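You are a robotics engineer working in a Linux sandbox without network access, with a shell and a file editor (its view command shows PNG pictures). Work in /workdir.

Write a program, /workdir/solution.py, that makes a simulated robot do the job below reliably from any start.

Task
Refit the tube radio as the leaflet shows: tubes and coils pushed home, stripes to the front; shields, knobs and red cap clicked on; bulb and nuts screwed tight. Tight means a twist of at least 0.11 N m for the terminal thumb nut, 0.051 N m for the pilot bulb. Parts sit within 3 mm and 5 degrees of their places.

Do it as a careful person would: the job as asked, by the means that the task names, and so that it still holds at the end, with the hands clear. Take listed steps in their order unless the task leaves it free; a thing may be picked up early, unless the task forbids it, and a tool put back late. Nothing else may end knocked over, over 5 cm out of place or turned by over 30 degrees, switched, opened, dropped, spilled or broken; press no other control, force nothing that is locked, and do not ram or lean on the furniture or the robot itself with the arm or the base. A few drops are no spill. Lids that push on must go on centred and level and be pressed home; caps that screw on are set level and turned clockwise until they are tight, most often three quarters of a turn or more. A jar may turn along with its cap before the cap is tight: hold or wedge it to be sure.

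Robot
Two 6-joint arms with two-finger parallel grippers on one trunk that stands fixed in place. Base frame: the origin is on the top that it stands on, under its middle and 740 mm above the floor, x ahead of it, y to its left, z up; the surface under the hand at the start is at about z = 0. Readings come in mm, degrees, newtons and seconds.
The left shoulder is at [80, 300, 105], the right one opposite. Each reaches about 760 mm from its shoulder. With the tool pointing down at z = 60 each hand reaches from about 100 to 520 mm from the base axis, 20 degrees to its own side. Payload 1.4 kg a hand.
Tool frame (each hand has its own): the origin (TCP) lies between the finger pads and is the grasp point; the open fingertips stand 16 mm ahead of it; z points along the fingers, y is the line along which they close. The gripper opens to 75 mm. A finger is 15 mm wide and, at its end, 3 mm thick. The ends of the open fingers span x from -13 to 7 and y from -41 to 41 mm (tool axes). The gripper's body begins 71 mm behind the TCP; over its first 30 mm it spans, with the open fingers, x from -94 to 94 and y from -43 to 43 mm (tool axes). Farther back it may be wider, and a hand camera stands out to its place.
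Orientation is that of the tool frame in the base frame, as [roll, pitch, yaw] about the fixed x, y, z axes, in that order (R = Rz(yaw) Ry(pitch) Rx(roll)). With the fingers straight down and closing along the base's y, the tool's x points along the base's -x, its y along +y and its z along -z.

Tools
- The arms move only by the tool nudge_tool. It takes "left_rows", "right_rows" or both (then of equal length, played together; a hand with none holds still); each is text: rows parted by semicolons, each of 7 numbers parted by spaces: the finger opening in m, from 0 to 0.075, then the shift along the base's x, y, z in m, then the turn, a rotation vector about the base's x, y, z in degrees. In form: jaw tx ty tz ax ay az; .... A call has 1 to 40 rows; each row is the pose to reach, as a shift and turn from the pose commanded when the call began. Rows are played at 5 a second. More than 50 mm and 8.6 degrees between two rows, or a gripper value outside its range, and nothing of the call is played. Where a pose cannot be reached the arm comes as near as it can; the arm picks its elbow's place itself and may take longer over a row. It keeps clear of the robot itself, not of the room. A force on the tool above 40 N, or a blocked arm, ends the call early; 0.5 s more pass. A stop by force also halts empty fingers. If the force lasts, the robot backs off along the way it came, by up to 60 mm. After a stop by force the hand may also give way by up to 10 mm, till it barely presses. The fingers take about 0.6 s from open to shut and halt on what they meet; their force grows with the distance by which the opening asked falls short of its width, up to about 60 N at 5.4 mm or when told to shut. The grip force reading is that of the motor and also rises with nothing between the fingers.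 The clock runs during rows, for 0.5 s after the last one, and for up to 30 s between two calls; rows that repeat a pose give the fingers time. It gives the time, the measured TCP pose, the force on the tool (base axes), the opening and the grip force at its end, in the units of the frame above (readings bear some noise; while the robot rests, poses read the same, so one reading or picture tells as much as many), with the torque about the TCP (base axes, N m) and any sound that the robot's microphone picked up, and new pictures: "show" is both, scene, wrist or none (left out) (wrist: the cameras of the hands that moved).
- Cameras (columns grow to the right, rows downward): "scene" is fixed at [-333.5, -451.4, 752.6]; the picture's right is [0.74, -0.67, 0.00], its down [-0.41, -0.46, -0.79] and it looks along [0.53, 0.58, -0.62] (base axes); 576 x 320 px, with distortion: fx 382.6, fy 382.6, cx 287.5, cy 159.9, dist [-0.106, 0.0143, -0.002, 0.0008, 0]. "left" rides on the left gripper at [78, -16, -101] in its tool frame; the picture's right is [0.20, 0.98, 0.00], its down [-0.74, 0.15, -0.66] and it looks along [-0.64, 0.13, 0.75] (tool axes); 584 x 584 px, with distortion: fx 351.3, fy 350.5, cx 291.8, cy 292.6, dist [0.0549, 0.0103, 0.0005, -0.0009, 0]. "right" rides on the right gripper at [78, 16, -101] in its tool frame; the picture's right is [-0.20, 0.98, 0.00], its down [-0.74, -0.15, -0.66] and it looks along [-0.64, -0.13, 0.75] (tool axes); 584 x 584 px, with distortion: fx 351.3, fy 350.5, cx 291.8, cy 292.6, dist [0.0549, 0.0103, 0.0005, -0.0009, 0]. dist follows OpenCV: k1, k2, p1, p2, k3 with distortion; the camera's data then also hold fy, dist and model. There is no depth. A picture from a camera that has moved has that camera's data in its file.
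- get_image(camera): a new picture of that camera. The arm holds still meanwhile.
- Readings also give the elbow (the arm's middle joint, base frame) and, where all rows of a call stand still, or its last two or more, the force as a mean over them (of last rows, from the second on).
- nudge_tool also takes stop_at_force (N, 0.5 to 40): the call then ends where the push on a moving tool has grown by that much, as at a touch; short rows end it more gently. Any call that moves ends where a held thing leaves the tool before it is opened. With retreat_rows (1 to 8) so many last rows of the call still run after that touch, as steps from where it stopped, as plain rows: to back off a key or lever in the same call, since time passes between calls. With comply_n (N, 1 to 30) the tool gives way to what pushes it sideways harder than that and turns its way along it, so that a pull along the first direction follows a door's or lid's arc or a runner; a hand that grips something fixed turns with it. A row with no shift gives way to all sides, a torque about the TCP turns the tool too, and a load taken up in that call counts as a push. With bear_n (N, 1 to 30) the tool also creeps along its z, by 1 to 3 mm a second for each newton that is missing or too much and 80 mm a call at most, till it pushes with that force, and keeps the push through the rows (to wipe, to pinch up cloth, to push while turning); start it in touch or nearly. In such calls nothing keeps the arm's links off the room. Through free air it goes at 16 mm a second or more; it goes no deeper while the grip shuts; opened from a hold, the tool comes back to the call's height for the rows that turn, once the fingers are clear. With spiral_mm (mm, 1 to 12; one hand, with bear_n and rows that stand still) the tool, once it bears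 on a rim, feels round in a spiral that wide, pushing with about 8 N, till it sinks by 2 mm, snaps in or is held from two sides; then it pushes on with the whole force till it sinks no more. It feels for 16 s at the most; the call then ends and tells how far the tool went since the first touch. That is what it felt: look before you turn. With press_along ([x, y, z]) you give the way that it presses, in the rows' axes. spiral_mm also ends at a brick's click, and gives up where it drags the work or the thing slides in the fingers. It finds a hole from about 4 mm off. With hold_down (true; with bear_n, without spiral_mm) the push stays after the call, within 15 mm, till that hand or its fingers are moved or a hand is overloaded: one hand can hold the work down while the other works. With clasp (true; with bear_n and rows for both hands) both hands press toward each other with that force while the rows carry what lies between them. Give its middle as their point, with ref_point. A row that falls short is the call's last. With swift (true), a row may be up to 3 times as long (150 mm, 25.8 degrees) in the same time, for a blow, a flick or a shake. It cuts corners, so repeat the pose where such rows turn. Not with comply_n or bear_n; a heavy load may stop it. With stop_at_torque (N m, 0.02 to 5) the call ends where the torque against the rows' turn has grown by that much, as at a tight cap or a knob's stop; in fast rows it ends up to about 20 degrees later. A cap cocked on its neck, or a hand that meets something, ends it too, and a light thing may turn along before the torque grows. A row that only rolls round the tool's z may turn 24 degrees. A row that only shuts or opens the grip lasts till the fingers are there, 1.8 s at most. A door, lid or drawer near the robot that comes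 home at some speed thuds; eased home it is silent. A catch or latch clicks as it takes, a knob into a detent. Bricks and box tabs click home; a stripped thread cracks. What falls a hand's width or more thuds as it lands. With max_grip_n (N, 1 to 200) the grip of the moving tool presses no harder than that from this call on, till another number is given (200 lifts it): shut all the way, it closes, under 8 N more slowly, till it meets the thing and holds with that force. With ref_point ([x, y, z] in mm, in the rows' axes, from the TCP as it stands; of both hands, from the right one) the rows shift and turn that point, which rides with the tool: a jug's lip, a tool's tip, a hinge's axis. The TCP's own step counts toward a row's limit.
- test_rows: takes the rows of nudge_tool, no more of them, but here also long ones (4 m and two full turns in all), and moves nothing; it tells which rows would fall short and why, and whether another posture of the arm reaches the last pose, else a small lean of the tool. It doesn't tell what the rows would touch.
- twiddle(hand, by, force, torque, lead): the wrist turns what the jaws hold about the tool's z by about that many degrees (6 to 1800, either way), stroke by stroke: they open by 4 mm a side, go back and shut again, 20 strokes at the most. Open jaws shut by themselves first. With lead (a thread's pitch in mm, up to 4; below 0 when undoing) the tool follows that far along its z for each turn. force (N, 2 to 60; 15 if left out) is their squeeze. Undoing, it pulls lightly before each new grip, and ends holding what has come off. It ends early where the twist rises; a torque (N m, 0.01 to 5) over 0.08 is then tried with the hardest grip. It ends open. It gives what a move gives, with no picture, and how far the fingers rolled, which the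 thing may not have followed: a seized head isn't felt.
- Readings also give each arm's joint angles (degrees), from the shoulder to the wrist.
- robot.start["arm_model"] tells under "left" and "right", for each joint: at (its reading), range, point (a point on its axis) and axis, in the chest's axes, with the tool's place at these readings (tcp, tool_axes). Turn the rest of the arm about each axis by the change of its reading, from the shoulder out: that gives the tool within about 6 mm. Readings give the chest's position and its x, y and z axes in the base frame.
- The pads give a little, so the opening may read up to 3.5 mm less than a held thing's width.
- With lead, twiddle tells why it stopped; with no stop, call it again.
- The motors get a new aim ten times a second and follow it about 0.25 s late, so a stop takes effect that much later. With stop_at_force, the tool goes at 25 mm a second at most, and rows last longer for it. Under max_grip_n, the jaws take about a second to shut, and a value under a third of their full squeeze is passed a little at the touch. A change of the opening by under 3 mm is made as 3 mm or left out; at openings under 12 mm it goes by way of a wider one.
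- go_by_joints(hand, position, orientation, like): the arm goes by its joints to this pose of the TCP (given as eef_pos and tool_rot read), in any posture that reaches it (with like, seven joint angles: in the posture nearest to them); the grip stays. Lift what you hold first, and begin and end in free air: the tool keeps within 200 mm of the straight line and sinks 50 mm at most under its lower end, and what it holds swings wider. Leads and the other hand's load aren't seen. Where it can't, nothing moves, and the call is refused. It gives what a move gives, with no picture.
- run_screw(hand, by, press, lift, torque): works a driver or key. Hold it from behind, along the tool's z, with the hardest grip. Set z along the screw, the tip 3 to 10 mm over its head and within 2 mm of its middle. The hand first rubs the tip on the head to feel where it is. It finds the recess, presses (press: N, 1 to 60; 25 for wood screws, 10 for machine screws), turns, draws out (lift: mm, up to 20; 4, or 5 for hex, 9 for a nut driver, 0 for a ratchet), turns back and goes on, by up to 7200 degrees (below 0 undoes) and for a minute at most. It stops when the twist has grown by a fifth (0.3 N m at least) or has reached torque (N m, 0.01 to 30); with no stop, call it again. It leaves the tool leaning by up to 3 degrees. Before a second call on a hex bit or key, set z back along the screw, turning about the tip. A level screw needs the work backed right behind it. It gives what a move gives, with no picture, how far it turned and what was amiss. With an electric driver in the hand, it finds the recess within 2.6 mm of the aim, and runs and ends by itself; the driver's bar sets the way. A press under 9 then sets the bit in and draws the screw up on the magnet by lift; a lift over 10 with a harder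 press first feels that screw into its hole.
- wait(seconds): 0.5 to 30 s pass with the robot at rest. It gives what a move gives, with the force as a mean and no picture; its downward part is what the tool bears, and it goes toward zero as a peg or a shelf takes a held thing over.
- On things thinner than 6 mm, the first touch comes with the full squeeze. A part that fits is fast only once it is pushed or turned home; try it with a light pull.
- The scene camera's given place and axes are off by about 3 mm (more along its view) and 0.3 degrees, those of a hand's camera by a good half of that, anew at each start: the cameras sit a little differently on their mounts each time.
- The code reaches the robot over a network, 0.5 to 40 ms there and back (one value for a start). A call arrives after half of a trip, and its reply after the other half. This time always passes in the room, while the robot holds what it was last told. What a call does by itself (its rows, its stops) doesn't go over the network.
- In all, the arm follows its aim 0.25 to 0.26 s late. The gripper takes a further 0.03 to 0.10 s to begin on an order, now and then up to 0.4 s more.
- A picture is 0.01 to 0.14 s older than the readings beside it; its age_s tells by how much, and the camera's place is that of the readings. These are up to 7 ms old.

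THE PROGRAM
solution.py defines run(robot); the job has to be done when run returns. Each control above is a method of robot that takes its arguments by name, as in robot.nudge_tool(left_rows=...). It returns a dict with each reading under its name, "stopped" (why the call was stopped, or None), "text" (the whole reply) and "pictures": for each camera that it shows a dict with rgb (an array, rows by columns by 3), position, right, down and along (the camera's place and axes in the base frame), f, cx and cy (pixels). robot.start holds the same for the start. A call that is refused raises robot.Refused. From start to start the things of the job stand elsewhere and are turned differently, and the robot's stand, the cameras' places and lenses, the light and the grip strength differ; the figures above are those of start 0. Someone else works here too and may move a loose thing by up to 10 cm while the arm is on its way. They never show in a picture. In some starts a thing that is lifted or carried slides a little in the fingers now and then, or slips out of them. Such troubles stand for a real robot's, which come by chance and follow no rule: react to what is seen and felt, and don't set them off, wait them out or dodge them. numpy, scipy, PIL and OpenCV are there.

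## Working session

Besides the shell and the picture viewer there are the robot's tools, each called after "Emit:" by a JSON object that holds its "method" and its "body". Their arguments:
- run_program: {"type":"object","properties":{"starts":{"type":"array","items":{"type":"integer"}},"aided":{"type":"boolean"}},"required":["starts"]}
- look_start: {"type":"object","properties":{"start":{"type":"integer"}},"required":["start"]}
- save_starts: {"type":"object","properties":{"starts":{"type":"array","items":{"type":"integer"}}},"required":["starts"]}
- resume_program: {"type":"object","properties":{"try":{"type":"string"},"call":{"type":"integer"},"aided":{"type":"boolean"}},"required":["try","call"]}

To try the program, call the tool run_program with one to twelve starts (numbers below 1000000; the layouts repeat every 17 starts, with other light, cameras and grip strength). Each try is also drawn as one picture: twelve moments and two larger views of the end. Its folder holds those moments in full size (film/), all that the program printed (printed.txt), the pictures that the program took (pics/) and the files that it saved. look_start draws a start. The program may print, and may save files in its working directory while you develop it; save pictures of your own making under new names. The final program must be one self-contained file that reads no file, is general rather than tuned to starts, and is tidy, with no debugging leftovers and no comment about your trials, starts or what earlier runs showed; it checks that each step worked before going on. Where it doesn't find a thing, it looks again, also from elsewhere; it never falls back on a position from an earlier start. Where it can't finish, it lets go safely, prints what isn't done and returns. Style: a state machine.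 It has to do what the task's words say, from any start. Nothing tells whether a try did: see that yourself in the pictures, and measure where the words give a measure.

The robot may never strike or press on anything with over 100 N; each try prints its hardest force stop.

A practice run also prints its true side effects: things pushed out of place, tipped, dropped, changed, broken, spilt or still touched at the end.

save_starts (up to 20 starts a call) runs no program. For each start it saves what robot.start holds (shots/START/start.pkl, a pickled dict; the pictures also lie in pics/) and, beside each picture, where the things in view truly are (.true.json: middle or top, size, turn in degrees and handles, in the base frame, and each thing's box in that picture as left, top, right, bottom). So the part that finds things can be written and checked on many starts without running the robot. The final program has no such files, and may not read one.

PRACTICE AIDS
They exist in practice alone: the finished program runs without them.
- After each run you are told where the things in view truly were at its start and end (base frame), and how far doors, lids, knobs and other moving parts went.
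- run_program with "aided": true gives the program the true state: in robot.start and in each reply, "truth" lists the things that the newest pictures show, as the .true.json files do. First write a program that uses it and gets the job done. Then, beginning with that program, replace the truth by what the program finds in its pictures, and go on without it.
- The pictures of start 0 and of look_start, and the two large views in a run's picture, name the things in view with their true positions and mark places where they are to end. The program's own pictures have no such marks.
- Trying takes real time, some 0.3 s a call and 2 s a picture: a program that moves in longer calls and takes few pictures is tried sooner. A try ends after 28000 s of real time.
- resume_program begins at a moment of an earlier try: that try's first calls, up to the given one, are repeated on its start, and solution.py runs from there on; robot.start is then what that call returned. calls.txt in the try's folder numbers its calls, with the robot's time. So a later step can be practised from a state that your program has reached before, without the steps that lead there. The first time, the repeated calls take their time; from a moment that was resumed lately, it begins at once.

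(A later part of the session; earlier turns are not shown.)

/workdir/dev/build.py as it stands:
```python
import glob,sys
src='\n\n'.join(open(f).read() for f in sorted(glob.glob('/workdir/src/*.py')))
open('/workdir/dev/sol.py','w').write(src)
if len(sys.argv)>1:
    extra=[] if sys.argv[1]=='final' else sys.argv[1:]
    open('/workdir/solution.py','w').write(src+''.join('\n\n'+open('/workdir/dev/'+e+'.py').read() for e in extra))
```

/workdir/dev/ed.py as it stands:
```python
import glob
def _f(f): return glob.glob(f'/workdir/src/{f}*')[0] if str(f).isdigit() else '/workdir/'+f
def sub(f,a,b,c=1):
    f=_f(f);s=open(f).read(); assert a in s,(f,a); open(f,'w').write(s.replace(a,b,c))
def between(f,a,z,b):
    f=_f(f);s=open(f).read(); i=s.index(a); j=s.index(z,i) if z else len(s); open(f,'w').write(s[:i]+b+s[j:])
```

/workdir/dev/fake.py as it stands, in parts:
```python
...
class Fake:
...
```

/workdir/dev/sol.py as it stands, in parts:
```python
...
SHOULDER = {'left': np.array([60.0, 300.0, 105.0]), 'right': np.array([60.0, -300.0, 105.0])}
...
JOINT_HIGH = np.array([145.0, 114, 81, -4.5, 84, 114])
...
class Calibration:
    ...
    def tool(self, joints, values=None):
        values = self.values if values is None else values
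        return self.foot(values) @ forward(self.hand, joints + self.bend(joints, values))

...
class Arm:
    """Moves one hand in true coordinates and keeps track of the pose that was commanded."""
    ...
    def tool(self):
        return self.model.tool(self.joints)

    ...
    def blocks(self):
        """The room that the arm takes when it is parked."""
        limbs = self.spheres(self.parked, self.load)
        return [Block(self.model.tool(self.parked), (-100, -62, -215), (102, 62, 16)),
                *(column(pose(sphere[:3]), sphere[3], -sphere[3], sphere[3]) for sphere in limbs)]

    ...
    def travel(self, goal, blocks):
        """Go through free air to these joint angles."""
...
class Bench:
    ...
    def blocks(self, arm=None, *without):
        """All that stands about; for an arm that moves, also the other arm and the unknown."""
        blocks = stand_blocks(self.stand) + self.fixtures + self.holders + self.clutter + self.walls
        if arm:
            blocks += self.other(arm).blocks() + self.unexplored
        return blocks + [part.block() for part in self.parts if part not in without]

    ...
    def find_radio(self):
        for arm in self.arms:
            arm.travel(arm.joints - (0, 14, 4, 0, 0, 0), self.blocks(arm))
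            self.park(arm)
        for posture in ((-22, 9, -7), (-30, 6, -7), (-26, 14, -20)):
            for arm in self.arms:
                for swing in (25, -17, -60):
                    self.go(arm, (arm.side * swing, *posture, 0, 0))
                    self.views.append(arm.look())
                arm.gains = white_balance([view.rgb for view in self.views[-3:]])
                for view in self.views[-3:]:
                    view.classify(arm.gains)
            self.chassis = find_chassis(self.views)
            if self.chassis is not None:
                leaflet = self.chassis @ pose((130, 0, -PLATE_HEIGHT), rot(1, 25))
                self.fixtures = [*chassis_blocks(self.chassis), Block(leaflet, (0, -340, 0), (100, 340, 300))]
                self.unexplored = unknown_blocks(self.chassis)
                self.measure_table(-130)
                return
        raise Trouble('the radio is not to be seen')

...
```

Emit:
{"method": "run_program", "body": {"starts": [102,105,106,107,109,111,113,114,115,112]}}

```text
start 102: the program ran to its end; ended at 2143 s after 2515 calls; force stops 0; side effects: none; picture: runs/034_start102/film.png
truly, at the start (base frame, mm): terminal thumb nut middle [93.0, 448.0, 7.0], turned -171.0 degrees; terminal thumb nut middle [416.0, 471.0, 7.0], turned -54.0 degrees; pilot bulb middle [412.0, -244.0, 8.0], turned -96.0 degrees; red bulb cap middle [462.0, -179.0, 14.0], turned -116.0 degrees; large knob middle [98.0, 82.0, 10.0], turned 169.0 degrees; small knob middle [261.0, -80.0, 10.0], turned 44.0 degrees; red coil middle [360.0, -46.0, 41.0], turned -102.0 degrees; yellow coil middle [347.0, -105.0, 41.0], turned -102.0 degrees; blue coil middle [373.0, 12.0, 41.0], turned -102.0 degrees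; slim tube middle [327.0, 654.0, 50.0], turned -65.0 degrees; slim tube middle [357.0, 591.0, 50.0], turned -65.0 degrees; tube shield middle [472.0, -14.0, 20.0], turned 95.0 degrees; tube shield middle [159.0, -67.0, 20.0], turned -108.0 degrees; power tube middle [376.0, 716.0, 62.0], turned -65.0 degrees; power tube middle [435.0, 589.0, 62.0], turned -65.0 degrees; rectifier tube middle [405.0, 653.0, 63.0], turned -65.0 degrees
truly, at the end (base frame, mm): terminal thumb nut middle [257.0, 362.0, 63.0], turned 109.0 degrees; terminal thumb nut middle [257.0, 412.0, 63.0], turned -143.0 degrees; red bulb cap middle [257.0, 112.0, 70.0], turned -108.0 degrees; small knob middle [257.0, 172.0, 63.0], turned 176.0 degrees; large knob middle [257.0, 236.0, 63.0], turned -131.0 degrees; small knob middle [257.0, 302.0, 63.0], turned -177.0 degrees; red coil middle [323.0, 400.0, 71.0], turned -91.0 degrees; yellow coil middle [323.0, 260.0, 71.0], turned -91.0 degrees; blue coil middle [323.0, 120.0, 71.0], turned -90.0 degrees; tube shield middle [323.0, 330.0, 91.0], turned 122.0 degrees; tube shield middle [323.0, 190.0, 91.0], turned 159.0 degrees; power tube middle [392.0, 315.0, 92.0], turned -90.0 degrees; power tube middle [392.0, 390.0, 92.0], turned -90.0 degrees; rectifier tube middle [392.0, 235.0, 93.0], turned -90.0 degrees; tube holder middle [374.0, 638.0, 10.0], turned -65.0 degrees; radio chassis middle [325.0, 260.0, 53.0], turned -90.0 degrees
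The radio is refitted.

start 105: the program ran to its end; ended at 2129 s after 2487 calls; force stops 0; side effects: none; picture: runs/034_start105/film.png
truly, at the start (base frame, mm): terminal thumb nut middle [386.0, 469.0, 7.0], turned -74.0 degrees; terminal thumb nut middle [223.0, 423.0, 7.0], turned -162.0 degrees; red bulb cap middle [125.0, -34.0, 14.0], turned 8.0 degrees; large knob middle [268.0, -431.0, 10.0], turned -162.0 degrees; small knob middle [272.0, -275.0, 10.0], turned 0.0 degrees; red coil middle [380.0, -327.0, 41.0], turned -93.0 degrees; yellow coil middle [376.0, -387.0, 41.0], turned -93.0 degrees; blue coil middle [383.0, -267.0, 41.0], turned -93.0 degrees; slim tube middle [390.0, 306.0, 50.0], turned -88.0 degrees; slim tube middle [393.0, 236.0, 50.0], turned -88.0 degrees; tube shield middle [529.0, -436.0, 20.0], turned -133.0 degrees; tube shield middle [162.0, -195.0, 20.0], turned 95.0 degrees; power tube middle [459.0, 344.0, 62.0], turned -88.0 degrees; power tube middle [465.0, 204.0, 62.0], turned -88.0 degrees; rectifier tube middle [462.0, 274.0, 63.0], turned -88.0 degrees; tube holder middle [427.0, 273.0, 10.0], turned -88.0 degrees
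truly, at the end (base frame, mm): terminal thumb nut middle [257.0, 62.0, 63.0], turned -120.0 degrees; terminal thumb nut middle [257.0, 112.0, 63.0], turned 163.0 degrees; red bulb cap middle [257.0, -188.0, 70.0], turned 129.0 degrees; small knob middle [257.0, -128.0, 63.0], turned 48.0 degrees; large knob middle [257.0, -64.0, 63.0], turned -163.0 degrees; small knob middle [257.0, 2.0, 63.0], turned -1.0 degrees; red coil middle [323.0, 100.0, 71.0], turned -90.0 degrees; yellow coil middle [323.0, -40.0, 71.0], turned -90.0 degrees; blue coil middle [323.0, -180.0, 71.0], turned -91.0 degrees; tube shield middle [323.0, 30.0, 91.0], turned 169.0 degrees; tube shield middle [323.0, -110.0, 91.0], turned 179.0 degrees; power tube middle [391.0, 90.0, 92.0], turned -90.0 degrees; power tube middle [392.0, 14.0, 92.0], turned -90.0 degrees; rectifier tube middle [391.0, -65.0, 94.0], turned -90.0 degrees; coil holder middle [378.0, -352.0, 10.0], turned -93.0 degrees; tube holder middle [427.0, 273.0, 10.0], turned -88.0 degrees
The radio is refitted.

start 106: the program ran to its end; ended at 4 s after 6 calls; force stops 0; side effects: none; picture: runs/034_start106/film.png
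truly, at the start (base frame, mm): terminal thumb nut middle [31.0, 127.0, 7.0], turned 20.0 degrees; terminal thumb nut middle [476.0, 214.0, 7.0], turned -30.0 degrees; red bulb cap middle [421.0, -600.0, 14.0], turned -2.0 degrees; small knob middle [296.0, -460.0, 10.0], turned 44.0 degrees; large knob middle [476.0, -171.0, 10.0], turned 106.0 degrees; small knob middle [479.0, -533.0, 10.0], turned -151.0 degrees; red coil middle [378.0, -370.0, 41.0], turned -90.0 degrees; yellow coil middle [377.0, -430.0, 41.0], turned -90.0 degrees; blue coil middle [378.0, -310.0, 41.0], turned -90.0 degrees; slim tube middle [319.0, 341.0, 50.0], turned -120.0 degrees; slim tube middle [284.0, 281.0, 50.0], turned -120.0 degrees; tube shield middle [481.0, -282.0, 20.0], turned 96.0 degrees; tube shield middle [189.0, -363.0, 20.0], turned 41.0 degrees; power tube middle [397.0, 336.0, 62.0], turned -120.0 degrees; power tube middle [326.0, 215.0, 62.0], turned -120.0 degrees; rectifier tube middle [362.0, 276.0, 63.0], turned -120.0 degrees
truly, at the end (base frame, mm): terminal thumb nut middle [31.0, 127.0, 7.0], turned 20.0 degrees; terminal thumb nut middle [476.0, 214.0, 7.0], turned -30.0 degrees; pilot bulb middle [227.0, -436.0, 8.0], turned -150.0 degrees; red bulb cap middle [421.0, -600.0, 14.0], turned -2.0 degrees; small knob middle [296.0, -460.0, 10.0], turned 44.0 degrees; large knob middle [476.0, -171.0, 10.0], turned 106.0 degrees; small knob middle [479.0, -533.0, 10.0], turned -151.0 degrees; red coil middle [378.0, -370.0, 41.0], turned -90.0 degrees; yellow coil middle [377.0, -430.0, 41.0], turned -90.0 degrees; blue coil middle [378.0, -310.0, 41.0], turned -90.0 degrees; slim tube middle [319.0, 341.0, 50.0], turned -120.0 degrees; slim tube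 middle [284.0, 281.0, 50.0], turned -120.0 degrees; tube shield middle [481.0, -282.0, 20.0], turned 96.0 degrees; tube shield middle [189.0, -363.0, 20.0], turned 41.0 degrees; power tube middle [397.0, 336.0, 62.0], turned -120.0 degrees; power tube middle [326.0, 215.0, 62.0], turned -120.0 degrees
SURVEY: the pose is out of reach.
SURVEY: the pose is out of reach.
SURVEY: the pose is out of reach.
SURVEY: the pose is out of reach.
SURVEY: the pose is out of reach.
SURVEY: the pose is out of reach.
SURVEY: the pose is out of reach.
SURVEY: the pose is out of reach.
SURVEY: the pose is out of reach.
SURVEY: the pose is out of reach.
SURVEY: the pose is out of reach.
Not done: thumb nut, thumb nut, pilot bulb, red cap, large knob, small knob, small knob, blue coil, yellow coil, red coil, slim tube, slim tube, tube shield, tube shield, rectifier tube, power tube, power tube.

start 107: the program ran to its end; ended at 2186 s after 2638 calls; force stops 0; side effects: none; picture: runs/034_start107/film.png
truly, at the start (base frame, mm): terminal thumb nut middle [469.0, 424.0, 7.0], turned -109.0 degrees; terminal thumb nut middle [460.0, 318.0, 7.0], turned 124.0 degrees; red bulb cap middle [155.0, -35.0, 14.0], turned -33.0 degrees; small knob middle [420.0, -255.0, 10.0], turned -84.0 degrees; large knob middle [114.0, -108.0, 10.0], turned 9.0 degrees; small knob middle [254.0, -236.0, 10.0], turned -92.0 degrees; slim tube middle [299.0, 601.0, 50.0], turned -58.0 degrees; slim tube middle [336.0, 541.0, 50.0], turned -58.0 degrees; tube shield middle [485.0, 185.0, 20.0], turned -85.0 degrees; tube shield middle [284.0, -130.0, 20.0], turned 83.0 degrees; power tube middle [341.0, 667.0, 62.0], turned -58.0 degrees; power tube middle [414.0, 548.0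, 62.0], turned -58.0 degrees; rectifier tube middle [377.0, 608.0, 63.0], turned -58.0 degrees; radio chassis middle [325.0, 260.0, 53.0], turned -90.0 degrees; leaflet middle [619.0, 280.0, 133.0], turned -90.0 degrees; speaker middle [630.0, -300.0, 80.0], turned -102.0 degrees
truly, at the end (base frame, mm): terminal thumb nut middle [257.0, 412.0, 63.0], turned -22.0 degrees; terminal thumb nut middle [257.0, 362.0, 63.0], turned 103.0 degrees; red bulb cap middle [257.0, 112.0, 70.0], turned -174.0 degrees; small knob middle [257.0, 302.0, 63.0], turned -94.0 degrees; large knob middle [257.0, 236.0, 63.0], turned 169.0 degrees; small knob middle [257.0, 172.0, 63.0], turned -121.0 degrees; red coil middle [323.0, 400.0, 71.0], turned -91.0 degrees; yellow coil middle [323.0, 260.0, 71.0], turned -91.0 degrees; blue coil middle [323.0, 120.0, 71.0], turned -90.0 degrees; tube shield middle [323.0, 330.0, 91.0], turned -33.0 degrees; tube shield middle [323.0, 190.0, 91.0], turned 40.0 degrees; power tube middle [391.0, 390.0, 92.0], turned -90.0 degrees; power tube middle [391.0, 315.0, 92.0], turned -90.0 degrees; rectifier tube middle [391.0, 235.0, 93.0], turned -90.0 degrees; tube holder middle [348.0, 589.0, 10.0], turned -58.0 degrees; radio chassis middle [325.0, 260.0, 53.0], turned -90.0 degrees
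The radio is refitted.

start 109: the program ran to its end; ended at 2184 s after 2507 calls; force stops 0; side effects: none; picture: runs/034_start109/film.png
truly, at the start (base frame, mm): terminal thumb nut middle [228.0, 301.0, 7.0], turned 7.0 degrees; terminal thumb nut middle [147.0, 119.0, 7.0], turned -71.0 degrees; pilot bulb middle [346.0, -472.0, 8.0], turned -62.0 degrees; red bulb cap middle [475.0, -138.0, 14.0], turned 12.0 degrees; small knob middle [290.0, -473.0, 10.0], turned -33.0 degrees; large knob middle [171.0, -376.0, 10.0], turned 62.0 degrees; small knob middle [315.0, -557.0, 10.0], turned 170.0 degrees; red coil middle [465.0, -349.0, 41.0], turned -103.0 degrees; yellow coil middle [452.0, -408.0, 41.0], turned -103.0 degrees; blue coil middle [479.0, -291.0, 41.0], turned -103.0 degrees; slim tube middle [302.0, 311.0, 50.0], turned -91.0 degrees; slim tube middle [301.0, 241.0, 50.0], turned -91.0 degrees; tube shield middle [168.0, -503.0, 20.0], turned 128.0 degrees; power tube middle [373.0, 346.0, 62.0], turned -91.0 degrees; power tube middle [371.0, 206.0, 62.0], turned -91.0 degrees; rectifier tube middle [372.0, 276.0, 63.0], turned -91.0 degrees
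truly, at the end (base frame, mm): terminal thumb nut middle [257.0, 62.0, 63.0], turned 176.0 degrees; terminal thumb nut middle [257.0, 112.0, 63.0], turned -118.0 degrees; large knob middle [257.0, -64.0, 63.0], turned -170.0 degrees; small knob middle [257.0, 2.0, 63.0], turned 179.0 degrees; red coil middle [323.0, 100.0, 71.0], turned -89.0 degrees; yellow coil middle [323.0, -40.0, 71.0], turned -90.0 degrees; blue coil middle [323.0, -180.0, 71.0], turned -90.0 degrees; tube shield middle [323.0, -110.0, 91.0], turned 178.0 degrees; tube shield middle [323.0, 30.0, 91.0], turned 164.0 degrees; power tube middle [391.0, 90.0, 92.0], turned -90.0 degrees; power tube middle [391.0, 15.0, 92.0], turned -90.0 degrees; rectifier tube middle [391.0, -65.0, 94.0], turned -90.0 degrees; tube holder middle [337.0, 276.0, 10.0], turned -91.0 degrees; coil holder middle [460.0, -374.0, 10.0], turned -103.0 degrees
PICK: the thumb nut does not show under the hand.
The thumb nut is not where it was.
The radio is refitted.

start 111: the program ran to its end; ended at 2153 s after 2505 calls; force stops 0; side effects: none; picture: runs/034_start111/film.png
truly, at the start (base frame, mm): terminal thumb nut middle [478.0, 251.0, 7.0], turned -2.0 degrees; terminal thumb nut middle [97.0, 452.0, 7.0], turned 172.0 degrees; red bulb cap middle [112.0, -82.0, 14.0], turned -133.0 degrees; large knob middle [267.0, -135.0, 10.0], turned 57.0 degrees; small knob middle [228.0, -52.0, 10.0], turned 35.0 degrees; red coil middle [404.0, -55.0, 41.0], turned -89.0 degrees; blue coil middle [404.0, 5.0, 41.0], turned -89.0 degrees; slim tube middle [241.0, 634.0, 50.0], turned -81.0 degrees; slim tube middle [252.0, 565.0, 50.0], turned -81.0 degrees; tube shield middle [143.0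, 35.0, 20.0], turned -28.0 degrees; tube shield middle [379.0, -269.0, 20.0], turned 30.0 degrees; power tube middle [305.0, 679.0, 62.0], turned -81.0 degrees; power tube middle [327.0, 541.0, 62.0], turned -81.0 degrees; rectifier tube middle [316.0, 610.0, 63.0], turned -81.0 degrees; radio chassis middle [325.0, 260.0, 53.0], turned -90.0 degrees; leaflet middle [610.0, 336.0, 133.0], turned -88.0 degrees
truly, at the end (base frame, mm): terminal thumb nut middle [257.0, 412.0, 63.0], turned -133.0 degrees; terminal thumb nut middle [257.0, 362.0, 63.0], turned 143.0 degrees; red bulb cap middle [257.0, 112.0, 70.0], turned -90.0 degrees; small knob middle [257.0, 302.0, 63.0], turned 161.0 degrees; large knob middle [257.0, 236.0, 63.0], turned 167.0 degrees; small knob middle [257.0, 172.0, 63.0], turned 35.0 degrees; red coil middle [323.0, 400.0, 71.0], turned -90.0 degrees; yellow coil middle [323.0, 260.0, 71.0], turned -90.0 degrees; blue coil middle [323.0, 120.0, 71.0], turned -90.0 degrees; tube shield middle [323.0, 330.0, 91.0], turned -49.0 degrees; tube shield middle [323.0, 190.0, 91.0], turned 30.0 degrees; power tube middle [392.0, 390.0, 92.0], turned -90.0 degrees; power tube middle [392.0, 315.0, 92.0], turned -90.0 degrees; tube holder middle [281.0, 605.0, 10.0], turned -81.0 degrees; radio chassis middle [325.0, 260.0, 53.0], turned -90.0 degrees; coil holder middle [405.0, -80.0, 10.0], turned -89.0 degrees
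Looking from elsewhere, as there is no free way for the arm.
Looking from elsewhere, as there is no free way for the arm.
The radio is refitted.

start 113: the program ran to its end; ended at 2150 s after 2641 calls; force stops 0; side effects: none; picture: runs/034_start113/film.png
truly, at the start (base frame, mm): terminal thumb nut middle [133.0, -47.0, 7.0], turned 123.0 degrees; terminal thumb nut middle [89.0, -154.0, 7.0], turned -24.0 degrees; pilot bulb middle [299.0, -654.0, 8.0], turned -120.0 degrees; red bulb cap middle [140.0, -606.0, 14.0], turned -83.0 degrees; small knob middle [148.0, -391.0, 10.0], turned 113.0 degrees; large knob middle [415.0, -769.0, 10.0], turned -86.0 degrees; small knob middle [160.0, -764.0, 10.0], turned 129.0 degrees; red coil middle [379.0, -532.0, 41.0], turned -86.0 degrees; yellow coil middle [383.0, -592.0, 41.0], turned -86.0 degrees; blue coil middle [375.0, -472.0, 41.0], turned -86.0 degrees; slim tube middle [374.0, 135.0, 50.0], turned -115.0 degrees; slim tube middle [344.0, 72.0, 50.0], turned -115.0 degrees; tube shield middle [484.0, -675.0, 20.0], turned -110.0 degrees; tube shield middle [157.0, -512.0, 20.0], turned -103.0 degrees; power tube middle [452.0, 137.0, 62.0], turned -115.0 degrees; power tube middle [393.0, 10.0, 62.0], turned -115.0 degrees
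truly, at the end (base frame, mm): terminal thumb nut middle [257.0, -88.0, 63.0], turned 163.0 degrees; terminal thumb nut middle [257.0, -138.0, 63.0], turned 20.0 degrees; red bulb cap middle [257.0, -388.0, 70.0], turned -119.0 degrees; small knob middle [257.0, -198.0, 63.0], turned -167.0 degrees; large knob middle [257.0, -264.0, 63.0], turned -96.0 degrees; small knob middle [257.0, -328.0, 63.0], turned -42.0 degrees; red coil middle [323.0, -100.0, 71.0], turned -91.0 degrees; yellow coil middle [323.0, -240.0, 71.0], turned -91.0 degrees; blue coil middle [323.0, -380.0, 71.0], turned -91.0 degrees; tube shield middle [323.0, -310.0, 91.0], turned -130.0 degrees; tube shield middle [323.0, -170.0, 91.0], turned -150.0 degrees; power tube middle [391.0, -110.0, 92.0], turned -90.0 degrees; power tube middle [392.0, -185.0, 92.0], turned -90.0 degrees; rectifier tube middle [391.0, -265.0, 93.0], turned -90.0 degrees; block battery middle [403.0, 674.0, 232.0], turned -105.0 degrees; coil holder middle [381.0, -557.0, 10.0], turned -86.0 degrees
The thumb nut is not where it was.
The radio is refitted.

start 114: the program ran to its end; ended at 2295 s after 2583 calls; force stops 0; side effects: none; picture: runs/034_start114/film.png
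truly, at the start (base frame, mm): terminal thumb nut middle [488.0, 247.0, 7.0], turned -123.0 degrees; terminal thumb nut middle [558.0, 480.0, 7.0], turned 75.0 degrees; pilot bulb middle [365.0, -319.0, 8.0], turned -27.0 degrees; small knob middle [324.0, -171.0, 10.0], turned 23.0 degrees; red coil middle [411.0, -132.0, 41.0], turned -88.0 degrees; yellow coil middle [412.0, -192.0, 41.0], turned -88.0 degrees; blue coil middle [409.0, -72.0, 41.0], turned -88.0 degrees; slim tube middle [189.0, 587.0, 50.0], turned -61.0 degrees; slim tube middle [223.0, 526.0, 50.0], turned -61.0 degrees; tube shield middle [504.0, -165.0, 20.0], turned 2.0 degrees; tube shield middle [532.0, -56.0, 20.0], turned -43.0 degrees; power tube middle [232.0, 652.0, 62.0], turned -61.0 degrees; power tube middle [301.0, 530.0, 62.0], turned -61.0 degrees; rectifier tube middle [267.0, 591.0, 63.0], turned -61.0 degrees; radio chassis middle [325.0, 210.0, 53.0], turned -90.0 degrees; coil holder middle [411.0, -157.0, 10.0], turned -88.0 degrees
truly, at the end (base frame, mm): terminal thumb nut middle [257.0, 362.0, 63.0], turned 168.0 degrees; terminal thumb nut middle [257.0, 312.0, 63.0], turned 34.0 degrees; red bulb cap middle [257.0, 62.0, 70.0], turned 170.0 degrees; small knob middle [257.0, 122.0, 63.0], turned 171.0 degrees; large knob middle [257.0, 186.0, 63.0], turned 83.0 degrees; small knob middle [257.0, 252.0, 63.0], turned 13.0 degrees; red coil middle [323.0, 350.0, 71.0], turned -90.0 degrees; yellow coil middle [323.0, 210.0, 71.0], turned -89.0 degrees; blue coil middle [323.0, 70.0, 71.0], turned -89.0 degrees; tube shield middle [323.0, 140.0, 91.0], turned -101.0 degrees; tube shield middle [323.0, 280.0, 91.0], turned -130.0 degrees; power tube middle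 [392.0, 340.0, 92.0], turned -90.0 degrees; power tube middle [391.0, 265.0, 92.0], turned -90.0 degrees; rectifier tube middle [392.0, 185.0, 94.0], turned -90.0 degrees; tube holder middle [236.0, 574.0, 10.0], turned -61.0 degrees; radio chassis middle [325.0, 210.0, 53.0], turned -90.0 degrees
Looking from elsewhere, as there is no free way for the arm.
The radio is refitted.

start 115: the program ran to its end; ended at 2268 s after 2754 calls; force stops 1, the hardest at 40 N; side effects: none; picture: runs/034_start115/film.png
truly, at the start (base frame, mm): terminal thumb nut middle [137.0, 182.0, 7.0], turned 81.0 degrees; terminal thumb nut middle [435.0, 192.0, 7.0], turned 45.0 degrees; red bulb cap middle [317.0, -318.0, 14.0], turned -21.0 degrees; small knob middle [474.0, -537.0, 10.0], turned -86.0 degrees; large knob middle [510.0, -406.0, 10.0], turned -66.0 degrees; small knob middle [503.0, -338.0, 10.0], turned -10.0 degrees; red coil middle [414.0, -350.0, 41.0], turned -90.0 degrees; yellow coil middle [415.0, -410.0, 41.0], turned -90.0 degrees; blue coil middle [415.0, -290.0, 41.0], turned -90.0 degrees; slim tube middle [238.0, 303.0, 50.0], turned -94.0 degrees; tube shield middle [116.0, -123.0, 20.0], turned 104.0 degrees; tube shield middle [223.0, -294.0, 20.0], turned -30.0 degrees; power tube middle [311.0, 332.0, 62.0], turned -94.0 degrees; power tube middle [300.0, 193.0, 62.0], turned -94.0 degrees; rectifier tube middle [305.0, 262.0, 63.0], turned -94.0 degrees; coil holder middle [415.0, -375.0, 10.0], turned -90.0 degrees
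truly, at the end (base frame, mm): red bulb cap middle [257.0, -188.0, 70.0], turned 158.0 degrees; small knob middle [257.0, -128.0, 63.0], turned 63.0 degrees; large knob middle [257.0, -64.0, 63.0], turned -66.0 degrees; small knob middle [257.0, 2.0, 63.0], turned -11.0 degrees; red coil middle [323.0, 100.0, 71.0], turned -90.0 degrees; yellow coil middle [323.0, -40.0, 71.0], turned -91.0 degrees; blue coil middle [323.0, -180.0, 71.0], turned -91.0 degrees; slim tube middle [323.0, 30.0, 80.0], turned -90.0 degrees; tube shield middle [323.0, 30.0, 91.0], turned -176.0 degrees; tube shield middle [323.0, -110.0, 91.0], turned -136.0 degrees; power tube middle [391.0, 90.0, 92.0], turned -90.0 degrees; power tube middle [392.0, 15.0, 92.0], turned -90.0 degrees; rectifier tube middle [391.0, -65.0, 94.0], turned -90.0 degrees; coil holder middle [414.0, -375.0, 10.0], turned -90.0 degrees; tube holder middle [270.0, 265.0, 10.0], turned -94.0 degrees
FASTEN: stopped in row 5 (left hand): the force on the tool passed its limit at 40 N (the readings are from after the stop); the commanded pose is now the measured one.
The radio is refitted.

start 112: the program ran to its end; ended at 2162 s after 2583 calls; force stops 0; side effects: none; picture: runs/034_start112/film.png
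truly, at the start (base frame, mm): terminal thumb nut middle [474.0, 351.0, 7.0], turned 115.0 degrees; terminal thumb nut middle [128.0, 181.0, 7.0], turned -151.0 degrees; pilot bulb middle [266.0, -410.0, 8.0], turned -108.0 degrees; red bulb cap middle [283.0, -293.0, 14.0], turned -145.0 degrees; small knob middle [208.0, -279.0, 10.0], turned 2.0 degrees; large knob middle [126.0, -219.0, 10.0], turned -19.0 degrees; red coil middle [406.0, -187.0, 41.0], turned -89.0 degrees; yellow coil middle [408.0, -247.0, 41.0], turned -89.0 degrees; slim tube middle [275.0, 494.0, 50.0], turned -56.0 degrees; slim tube middle [315.0, 436.0, 50.0], turned -56.0 degrees; tube shield middle [135.0, -26.0, 20.0], turned -125.0 degrees; power tube middle [313.0, 562.0, 62.0], turned -56.0 degrees; power tube middle [392.0, 446.0, 62.0], turned -56.0 degrees; rectifier tube middle [353.0, 504.0, 63.0], turned -56.0 degrees; coil holder middle [407.0, -212.0, 10.0], turned -89.0 degrees; radio chassis middle [325.0, 110.0, 53.0], turned -90.0 degrees
truly, at the end (base frame, mm): terminal thumb nut middle [257.0, 262.0, 63.0], turned 58.0 degrees; terminal thumb nut middle [257.0, 212.0, 63.0], turned -134.0 degrees; red bulb cap middle [257.0, -38.0, 70.0], turned -86.0 degrees; small knob middle [257.0, 22.0, 63.0], turned 82.0 degrees; large knob middle [257.0, 86.0, 63.0], turned 140.0 degrees; small knob middle [257.0, 152.0, 63.0], turned 87.0 degrees; red coil middle [323.0, 250.0, 71.0], turned -90.0 degrees; yellow coil middle [323.0, 110.0, 71.0], turned -90.0 degrees; blue coil middle [323.0, -30.0, 71.0], turned -91.0 degrees; tube shield middle [323.0, 40.0, 91.0], turned -89.0 degrees; tube shield middle [323.0, 180.0, 91.0], turned -30.0 degrees; power tube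 middle [392.0, 240.0, 92.0], turned -90.0 degrees; power tube middle [391.0, 165.0, 92.0], turned -90.0 degrees; rectifier tube middle [392.0, 85.0, 93.0], turned -90.0 degrees; tube holder middle [324.0, 485.0, 10.0], turned -56.0 degrees; coil holder middle [407.0, -212.0, 10.0], turned -89.0 degrees
The radio is refitted.
```

Emit:
{"method": "save_starts", "body": {"starts": [106]}}

```text
shots/106: start.pkl, pics/000_scene.true.json, pics/000_right.true.json, pics/000_left.true.json
```

```bash
cd /workdir; cat runs/034_start106/calls.txt; ls shots | tr '\n' ' '; cat dev/fake.py
```

```text
1 0.1 s test_rows
2 0.1 s test_rows
3 2.2 s nudge_tool
4 2.2 s test_rows
5 2.2 s test_rows
6 4.3 s nudge_tool
0 1 10 106 11 12 13 14 15 16 2 3 4 5 6 7 8 9 import pickle,sys,runpy,time,os,numpy as np
from scipy.spatial.transform import Rotation as Ro
sys.path.insert(0,'/workdir/dev');import lay
class Fake:
    class Refused(Exception): pass
    def __init__(s,n):
        s.start=pickle.load(open(f'/workdir/shots/{n}/start.pkl','rb'));s.start['truth']=lay.things(n);s.r=dict(s.start);s.r['stopped']=None
    def nudge_tool(s,**k):
        r=s.r=dict(s.r)
        for h in ('left','right'):
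            if h+'_rows' in k:
                a=np.array([[float(v) for v in x.split()] for x in k[h+'_rows'].split(';')]);m=3 if k.get('swift') else 1
                b=np.r_[a[:1]*0,a];R=Ro.from_rotvec(b[:,4:],degrees=True)
                assert len(a)<=40 and np.linalg.norm(np.diff(b[:,1:4],axis=0),axis=1).max()<.05*m and np.degrees((R[1:]*R[:-1].inv()).magnitude().max())<8.6*m
                r[h+'_eef_pos']=np.array(r[h+'_eef_pos'])+a[-1,1:4]*1000;r[h+'_tool_rot']=(R[-1]*Ro.from_euler('xyz',r[h+'_tool_rot'],degrees=True)).as_euler('xyz',degrees=True);r[h+'_width']=a[-1,0]*1000;r['clock']+=.5+.2*len(a)
        return r
if __name__=='__main__':
    os.makedirs('/tmp/f',exist_ok=True);os.chdir('/tmp/f');t=time.time();runpy.run_path('/workdir/solution.py')['run'](Fake(int(sys.argv[1])));print('cpu',time.time()-t)
```

```bash
cd /workdir/dev; cat > q2.py <<'E'
from sol import *
import fake
np.set_printoptions(precision=1,suppress=True,linewidth=190)
for n in [106,*range(17)]:
    r=fake.Fake(n);print(n,*[(Arm(r,h).joints,r.start[h+'_eef_pos']) for h in SHOULDER])
r=fake.Fake(106);print(r.start['left_joint angles'],r.start['right_joint angles'],[j['range'] for j in r.start['arm_model']['left']['joints']])
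E
python q2.py | sed 's/array//g'; grep -n "^MOVE\|^DONE" -c ../runs/034_start105/printed.txt
```

```text
106 (([ -0.3,  26.5, -21.3,  -3.5,  -0.1,   0.4]), [395.9, 297.0, 140.2]) (([-62.2,  21.3,  -9.5, -12.3,  -0.6,  62.1]), [186.5, -628.4, 119.9])
0 (([ -0.3,  25.8, -14.4,  -9.8,  -0.2,   0.4]), [396.1, 296.8, 114.3]) (([  0.3,  26.4, -16.9,  -7.6,   0.1,  -0.5]), [397.0, -297.1, 121.4])
1 (([ 38.6,   6.1,  13.1, -18.5,   0.1, -38.9]), [246.8, 485.9, 103.9]) (([  0.2,  26.4, -16.4,  -8.1,   0.2,  -0.4]), [397.2, -297.0, 119.2])
2 (([ -0.2,  25.8, -14.4, -10.2,  -0. ,   0.3]), [397.9, 297.7, 113.7]) (([  0.2,  26.4, -16.7,  -7.8,   0.1,  -0.4]), [397.4, -297.3, 120.8])
3 (([ -0.2,  25.7, -14.2, -10.3,  -0.3,   0.3]), [397.7, 296.8, 113.9]) (([  0.2,  26.3, -16.7,  -8. ,   0.2,  -0.2]), [397.6, -297.3, 120.7])
4 (([ -0.2,  26.3, -21. ,  -3.7,  -0.2,   0.3]), [395.9, 297.3, 139.8]) (([-62.1,  21.3,  -9.6, -12.2,  -0.6,  62. ]), [186.9, -628.3, 120.1])
5 (([ -0.3,  25.7, -14.3, -10.3,  -0.2,   0.3]), [397.7, 296.7, 113.5]) (([  0.2,  26.3, -16.5,  -8.2,   0.1,  -0.4]), [397.9, -297.5, 120.0])
6 (([ -0.3,  25.7, -14.9,  -9.6,  -0.2,   0.3]), [397.5, 296.6, 116.4]) (([-58.7,   1.2,  12.5, -14.3,  -0.5,  59.2]), [159.8, -541.0, 129.2])
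7 (([ -0.3,  25.6, -14.9, -10.1,  -0.2,   0.5]), [399.2, 296.8, 116.4]) (([-54.5,   2.3,  13.4, -16.1,  -0.4,  54.7]), [179.5, -532.7, 120.0])
8 (([ 38. ,   6.1,  11.3, -17.3,   0.3, -38. ]), [250.8, 485.2, 111.6]) (([  0.3,  26.5, -16.7,  -8.1,   0.2,  -0.3]), [398.1, -296.5, 120.1])
9 (([ -0.3,  25.8, -15.2,  -9.7,  -0.2,   0.4]), [398.7, 296.8, 116.7]) (([  0.2,  26.5, -16.4,  -8.2,   0.1,  -0.4]), [397.8, -297.4, 119.0])
10 (([ -0.2,  25.8, -14.5, -10.1,  -0.2,   0.4]), [397.9, 297.0, 114.3]) (([  0.2,  26.2, -16.4,  -8.3,   0.1,  -0.4]), [398.2, -297.3, 120.5])
11 (([ -0.3,  25.8, -15.3,  -8.7,   0.6,   0.5]), [395.2, 299.2, 118.4]) (([-78.2,  16.7,  -4.6, -12.3,  -0.5,  78.3]), [85.2, -642.1, 125.0])
12 (([ -0.3,  25.9, -14.7, -10.1,  -0.2,   0.4]), [398.5, 296.9, 114.5]) (([  0.3,  26.5, -17.3,  -7.2,   0.2,  -0.4]), [397.0, -296.6, 122.7])
13 (([ -0.2,  25.9, -16.7,  -7.9,  -0.3,   0.3]), [397.5, 297.0, 123.7]) (([  0.2,  25. , -11.6, -12.9,   0.4,  -0.2]), [397.4, -296.6, 105.7])
14 (([ -0.2,  25.6, -12.9, -11.6,  -0.2,   0.3]), [397.4, 297.2, 108.0]) (([  0.2,  26.5, -16.2,  -8.4,   0.2,  -0.4]), [397.5, -297.0, 117.8])
15 (([ 58.1,  22.3,  -9.3, -13.5,   0.5, -57.9]), [211.8, 618.9, 112.4]) (([  0.2,  26.5, -16.8,  -7.9,   0.2,  -0.4]), [397.8, -297.0, 120.5])
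16 (([ -0.3,  26.1, -18.6,  -6.2,  -0.3,   0.4]), [397.2, 296.5, 130.0]) (([  0.3,  26.1, -18.1,  -7. ,   0.3,  -0.2]), [398.7, -296.4, 128.2])
0Traceback (most recent call last):
  File "/workdir/dev/q2.py", line 6, in <module>
    r=fake.Fake(106);print(r.start['left_joint angles'],r.start['right_joint angles'],[j['range'] for j in r.start['arm_model']['left']['joints']])
                                                                                                           ~~~~~~~~~~~~~~~~~~~~~~~~~~~~^^^^^^^^^^
KeyError: 'joints'
```

```bash
cd /workdir/dev; python - <<'E'
from ed import *
sub(65,"""            arm.travel(arm.joints - (0, 14, 4, 0, 0, 0), self.blocks(arm))
""","""            if arm.tool[2, 3] < 180:
                with suppress(NoWay):
                    arm.travel(np.minimum(arm.joints - (0, 14, 4, 0, 0, 0), JOINT_HIGH), self.blocks(arm))
""")
E
cd ../runs; for r in 033_start86 033_start91 033_start99; do echo $r; grep -E "stroke|^DONE [123] " $r/log.txt | cut -c1-130 | awk '{printf "%s\n",$0}' | grep -B4 "^DONE"; done
```

```text
033_start86
   stroke 68 36 h -1.1 w 19.2 [-0.12, 0.06, 0.07]  T[0.9 -0.2 0.2] y-135/-0 t0/0
   stroke 69 36 h -2.8 w 19.0 [-0.07, -0.03, -0.15] stopped in row 30  T[0.9 -0.2 0.2] y-23/-0 t0/0
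   stroke 70 36 h -0.9 w 19.2 [0.02, -0.01, -0.03] stopped in row 5 ( T[0.9 -0.2 -0.8] y159/-0 t0/0
   stroke 71 62 h -1.4 w 19.2 [0.0, -0.04, -0.01] stopped in row 8 ( T[0.9 -0.2 -0.8] y157/-0 t0/0
DONE 1 thumb nut 535 True T[0. 0. 0.] y157/-90 t0/0
--
   stroke 87 36 h -0.7 w 19.0 [0.09, 0.04, -0.03]  T[0.1 -0.1 0.9] y-23/-120 t0/0
   stroke 88 36 h -1.3 w 19.2 [-0.06, 0.0, -0.04] stopped in row 32  T[0.1 -0.1 0.9] y88/-120 t0/0
   stroke 89 36 h -2.6 w 19.2 [0.02, 0.04, -0.07] stopped in row 7 ( T[0.1 -0.1 -0.1] y-98/-120 t0/0
   stroke 90 63 h -1.8 w 20.5 [-0.04, -0.06, -0.15] stopped in row 2 ( T[0.1 -0.1 -0.1] y-97/-120 t0/0
DONE 2 thumb nut 783 True T[0. 0. 0.] y-98/-90 t0/0
--
   stroke 105 34 h -0.1 w 13.5 [-0.13, -0.02, 0.05]  T[-0.3 0.7 2.] y-15/-90 t0/0
   stroke 106 34 h -0.3 w 14.0 [-0.05, 0.0, -0.03] stopped in row 25  T[-0.3 0.7 1.] y114/-90 t0/0
   stroke 107 34 h -2.5 w 13.5 [-0.03, 0.06, -0.07] stopped in row 3 ( T[-0.3 0.7 0.] y-53/-90 t0/0
   stroke 108 59 h -2.4 w 13.5 [-0.06, -0.05, -0.01] stopped in row 3 ( T[-0.3 0.7 0.] y-50/-90 t0/0
DONE 3 pilot bulb 984 True T[0. 0. 0.] y-53/-90 t0/0
033_start91
   stroke 65 34 h -1.5 w 19.4 [-0.15, 0.03, 0.08]  T[-0.3 0.5 1.7] y-4/-50 t0/0
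   stroke 66 34 h -1.3 w 19.4 [-0.11, -0.05, -0.02] stopped in row 18  T[-0.3 0.5 1.7] y133/-50 t0/0
   stroke 67 34 h -2.0 w 19.4 [-0.05, -0.02, -0.06] stopped in row 5 ( T[-0.3 0.5 0.7] y27/-50 t0/0
   stroke 68 59 h -1.1 w 19.4 [-0.04, 0.06, -0.02] stopped in row 8 ( T[-0.3 0.5 0.7] y27/-50 t0/0
DONE 1 thumb nut 511 True T[0. 0. 0.] y26/-90 t0/0
--
   stroke 89 34 h -0.4 w 19.8 [0.01, 0.02, 0.04] stopped in row 2 ( T[0.1 0.7 0.2] y137/-10 t0/0
   stroke 90 59 h -3.2 w 19.4 [-0.07, 0.01, 0.06] stopped in row 13  T[0.1 0.7 0.2] y137/-10 t0/0
   stroke 91 34 h -1.2 w 19.8 [0.14, -0.08, 0.05] stopped in row 2 ( T[0.1 0.7 0.2] y137/-10 t0/0
   stroke 92 58 h -0.5 w 19.8 [0.17, -0.13, 0.06] stopped in row 2 ( T[0.1 0.7 0.2] y137/-10 t0/0
DONE 2 thumb nut 840 True T[0. 0. 0.] y137/-90 t0/0
--
   stroke 114 34 h 0.7 w 14.1 [-0.05, 0.02, 0.02]  T[-0.4 0.7 2.] y-119/-90 t0/0
   stroke 115 34 h -0.0 w 13.7 [-0.02, -0.06, -0.04] stopped in row 25  T[-0.4 0.7 1.] y10/-90 t0/0
   stroke 116 34 h -0.4 w 13.7 [-0.01, -0.1, -0.02] stopped in row 3 ( T[-0.4 0.7 0.] y-138/-90 t0/0
   stroke 117 59 h -1.0 w 13.7 [0.02, -0.07, 0.05] stopped in row 3 ( T[-0.4 0.7 0.] y-138/-90 t0/0
DONE 3 pilot bulb 1075 True T[0. 0. 0.] y-140/-90 t0/0
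033_start99
   stroke 67 36 h -2.1 w 20.4 [0.09, 0.02, 0.06]  T[0.4 0.4 0.3] y-158/-40 t0/0
   stroke 68 36 h -1.7 w 19.3 [0.0, 0.07, -0.1] stopped in row 25  T[0.4 0.4 0.3] y-46/-40 t0/0
   stroke 69 36 h -0.8 w 20.2 [0.08, -0.04, 0.02] stopped in row 3 ( T[0.4 0.4 -0.7] y148/-40 t0/0
   stroke 70 63 h 0.1 w 19.9 [0.05, 0.02, 0.11] stopped in row 3 ( T[0.4 0.4 -0.7] y143/-40 t0/0
DONE 1 thumb nut 486 True T[0. 0. 0.] y143/-90 t0/0
--
   stroke 86 36 h -0.9 w 19.3 [0.14, 0.02, 0.08]  T[-0.4 -0.2 1.1] y115/-120 t0/0
   stroke 87 36 h -2.0 w 19.3 [0.0, 0.01, -0.08] stopped in row 31  T[-0.4 -0.2 1.1] y-136/-120 t0/0
   stroke 88 36 h -1.7 w 19.0 [-0.05, 0.0, -0.07] stopped in row 4 ( T[-0.4 -0.2 0.1] y48/-120 t0/0
   stroke 89 63 h -1.0 w 19.0 [0.03, -0.01, -0.1] stopped in row 7 ( T[-0.4 -0.2 0.1] y48/-120 t0/0
DONE 2 thumb nut 716 True T[0. 0. 0.] y48/-90 t0/0
--
   stroke 111 34 h -1.8 w 14.0 [-0.15, -0.03, 0.08]  T[-0.8 -0.2 2.] y-177/-90 t0/0
   stroke 112 34 h -2.4 w 13.7 [-0.07, -0.03, -0.02] stopped in row 21  T[-0.8 -0.2 1.] y-49/-90 t0/0
   stroke 113 34 h -1.2 w 14.0 [-0.1, -0.02, -0.07] stopped in row 3 ( T[-0.8 -0.2 0.] y178/-90 t0/0
   stroke 114 59 h -1.7 w 14.0 [-0.14, 0.03, -0.08] stopped in row 3 ( T[-0.8 -0.2 0.] y171/-90 t0/0
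DONE 3 pilot bulb 966 True T[0. 0. 0.] y171/-90 t0/0
```

View /workdir/runs/034_start115/film.png

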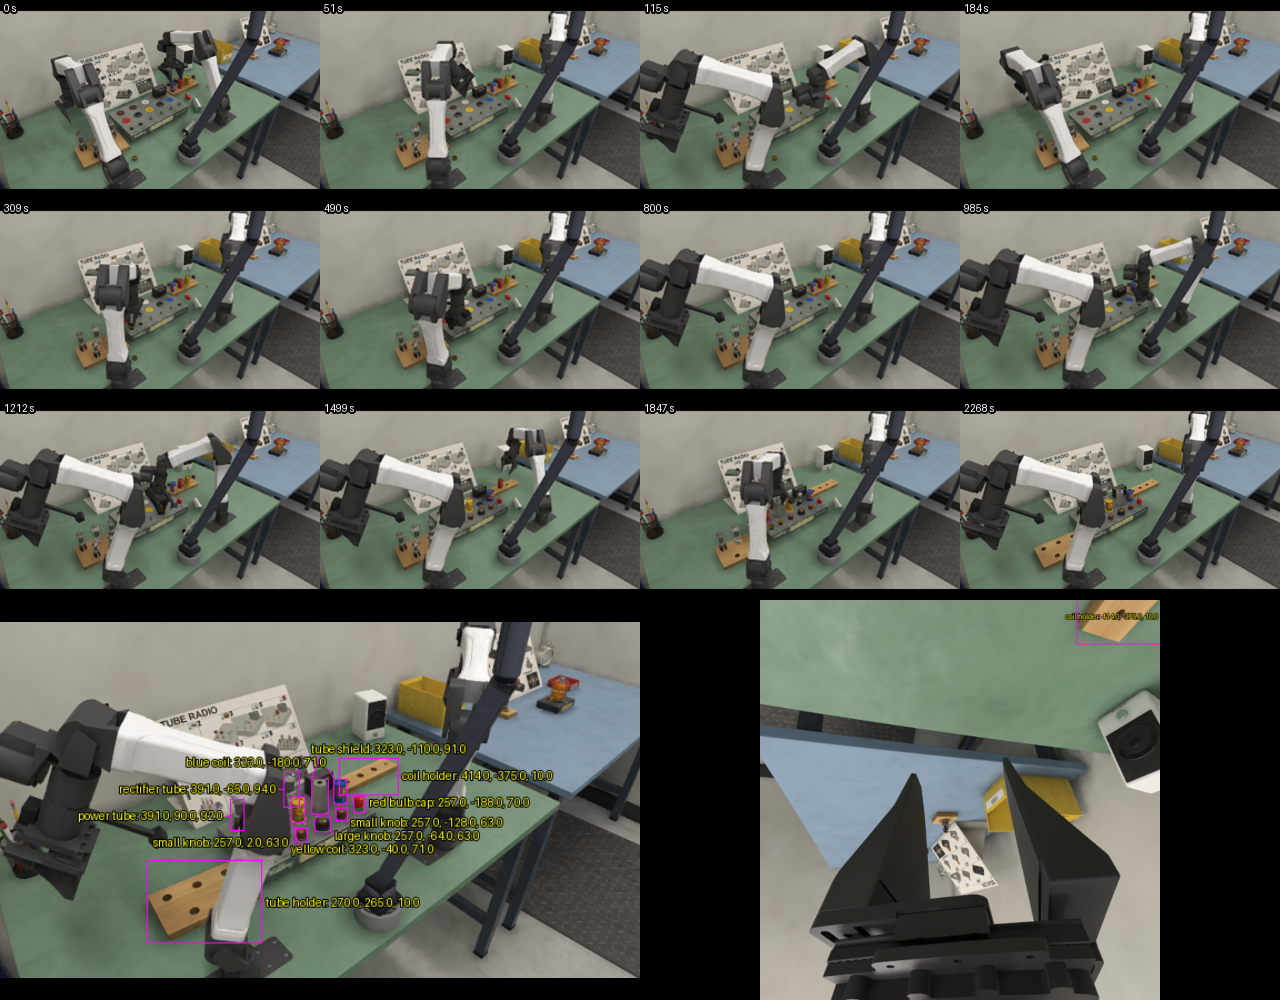

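```bash
cd /workdir/dev; python build.py hook kk hook3; rm -rf src_035; cp -r ../src src_035
```

```text
(no output)
```

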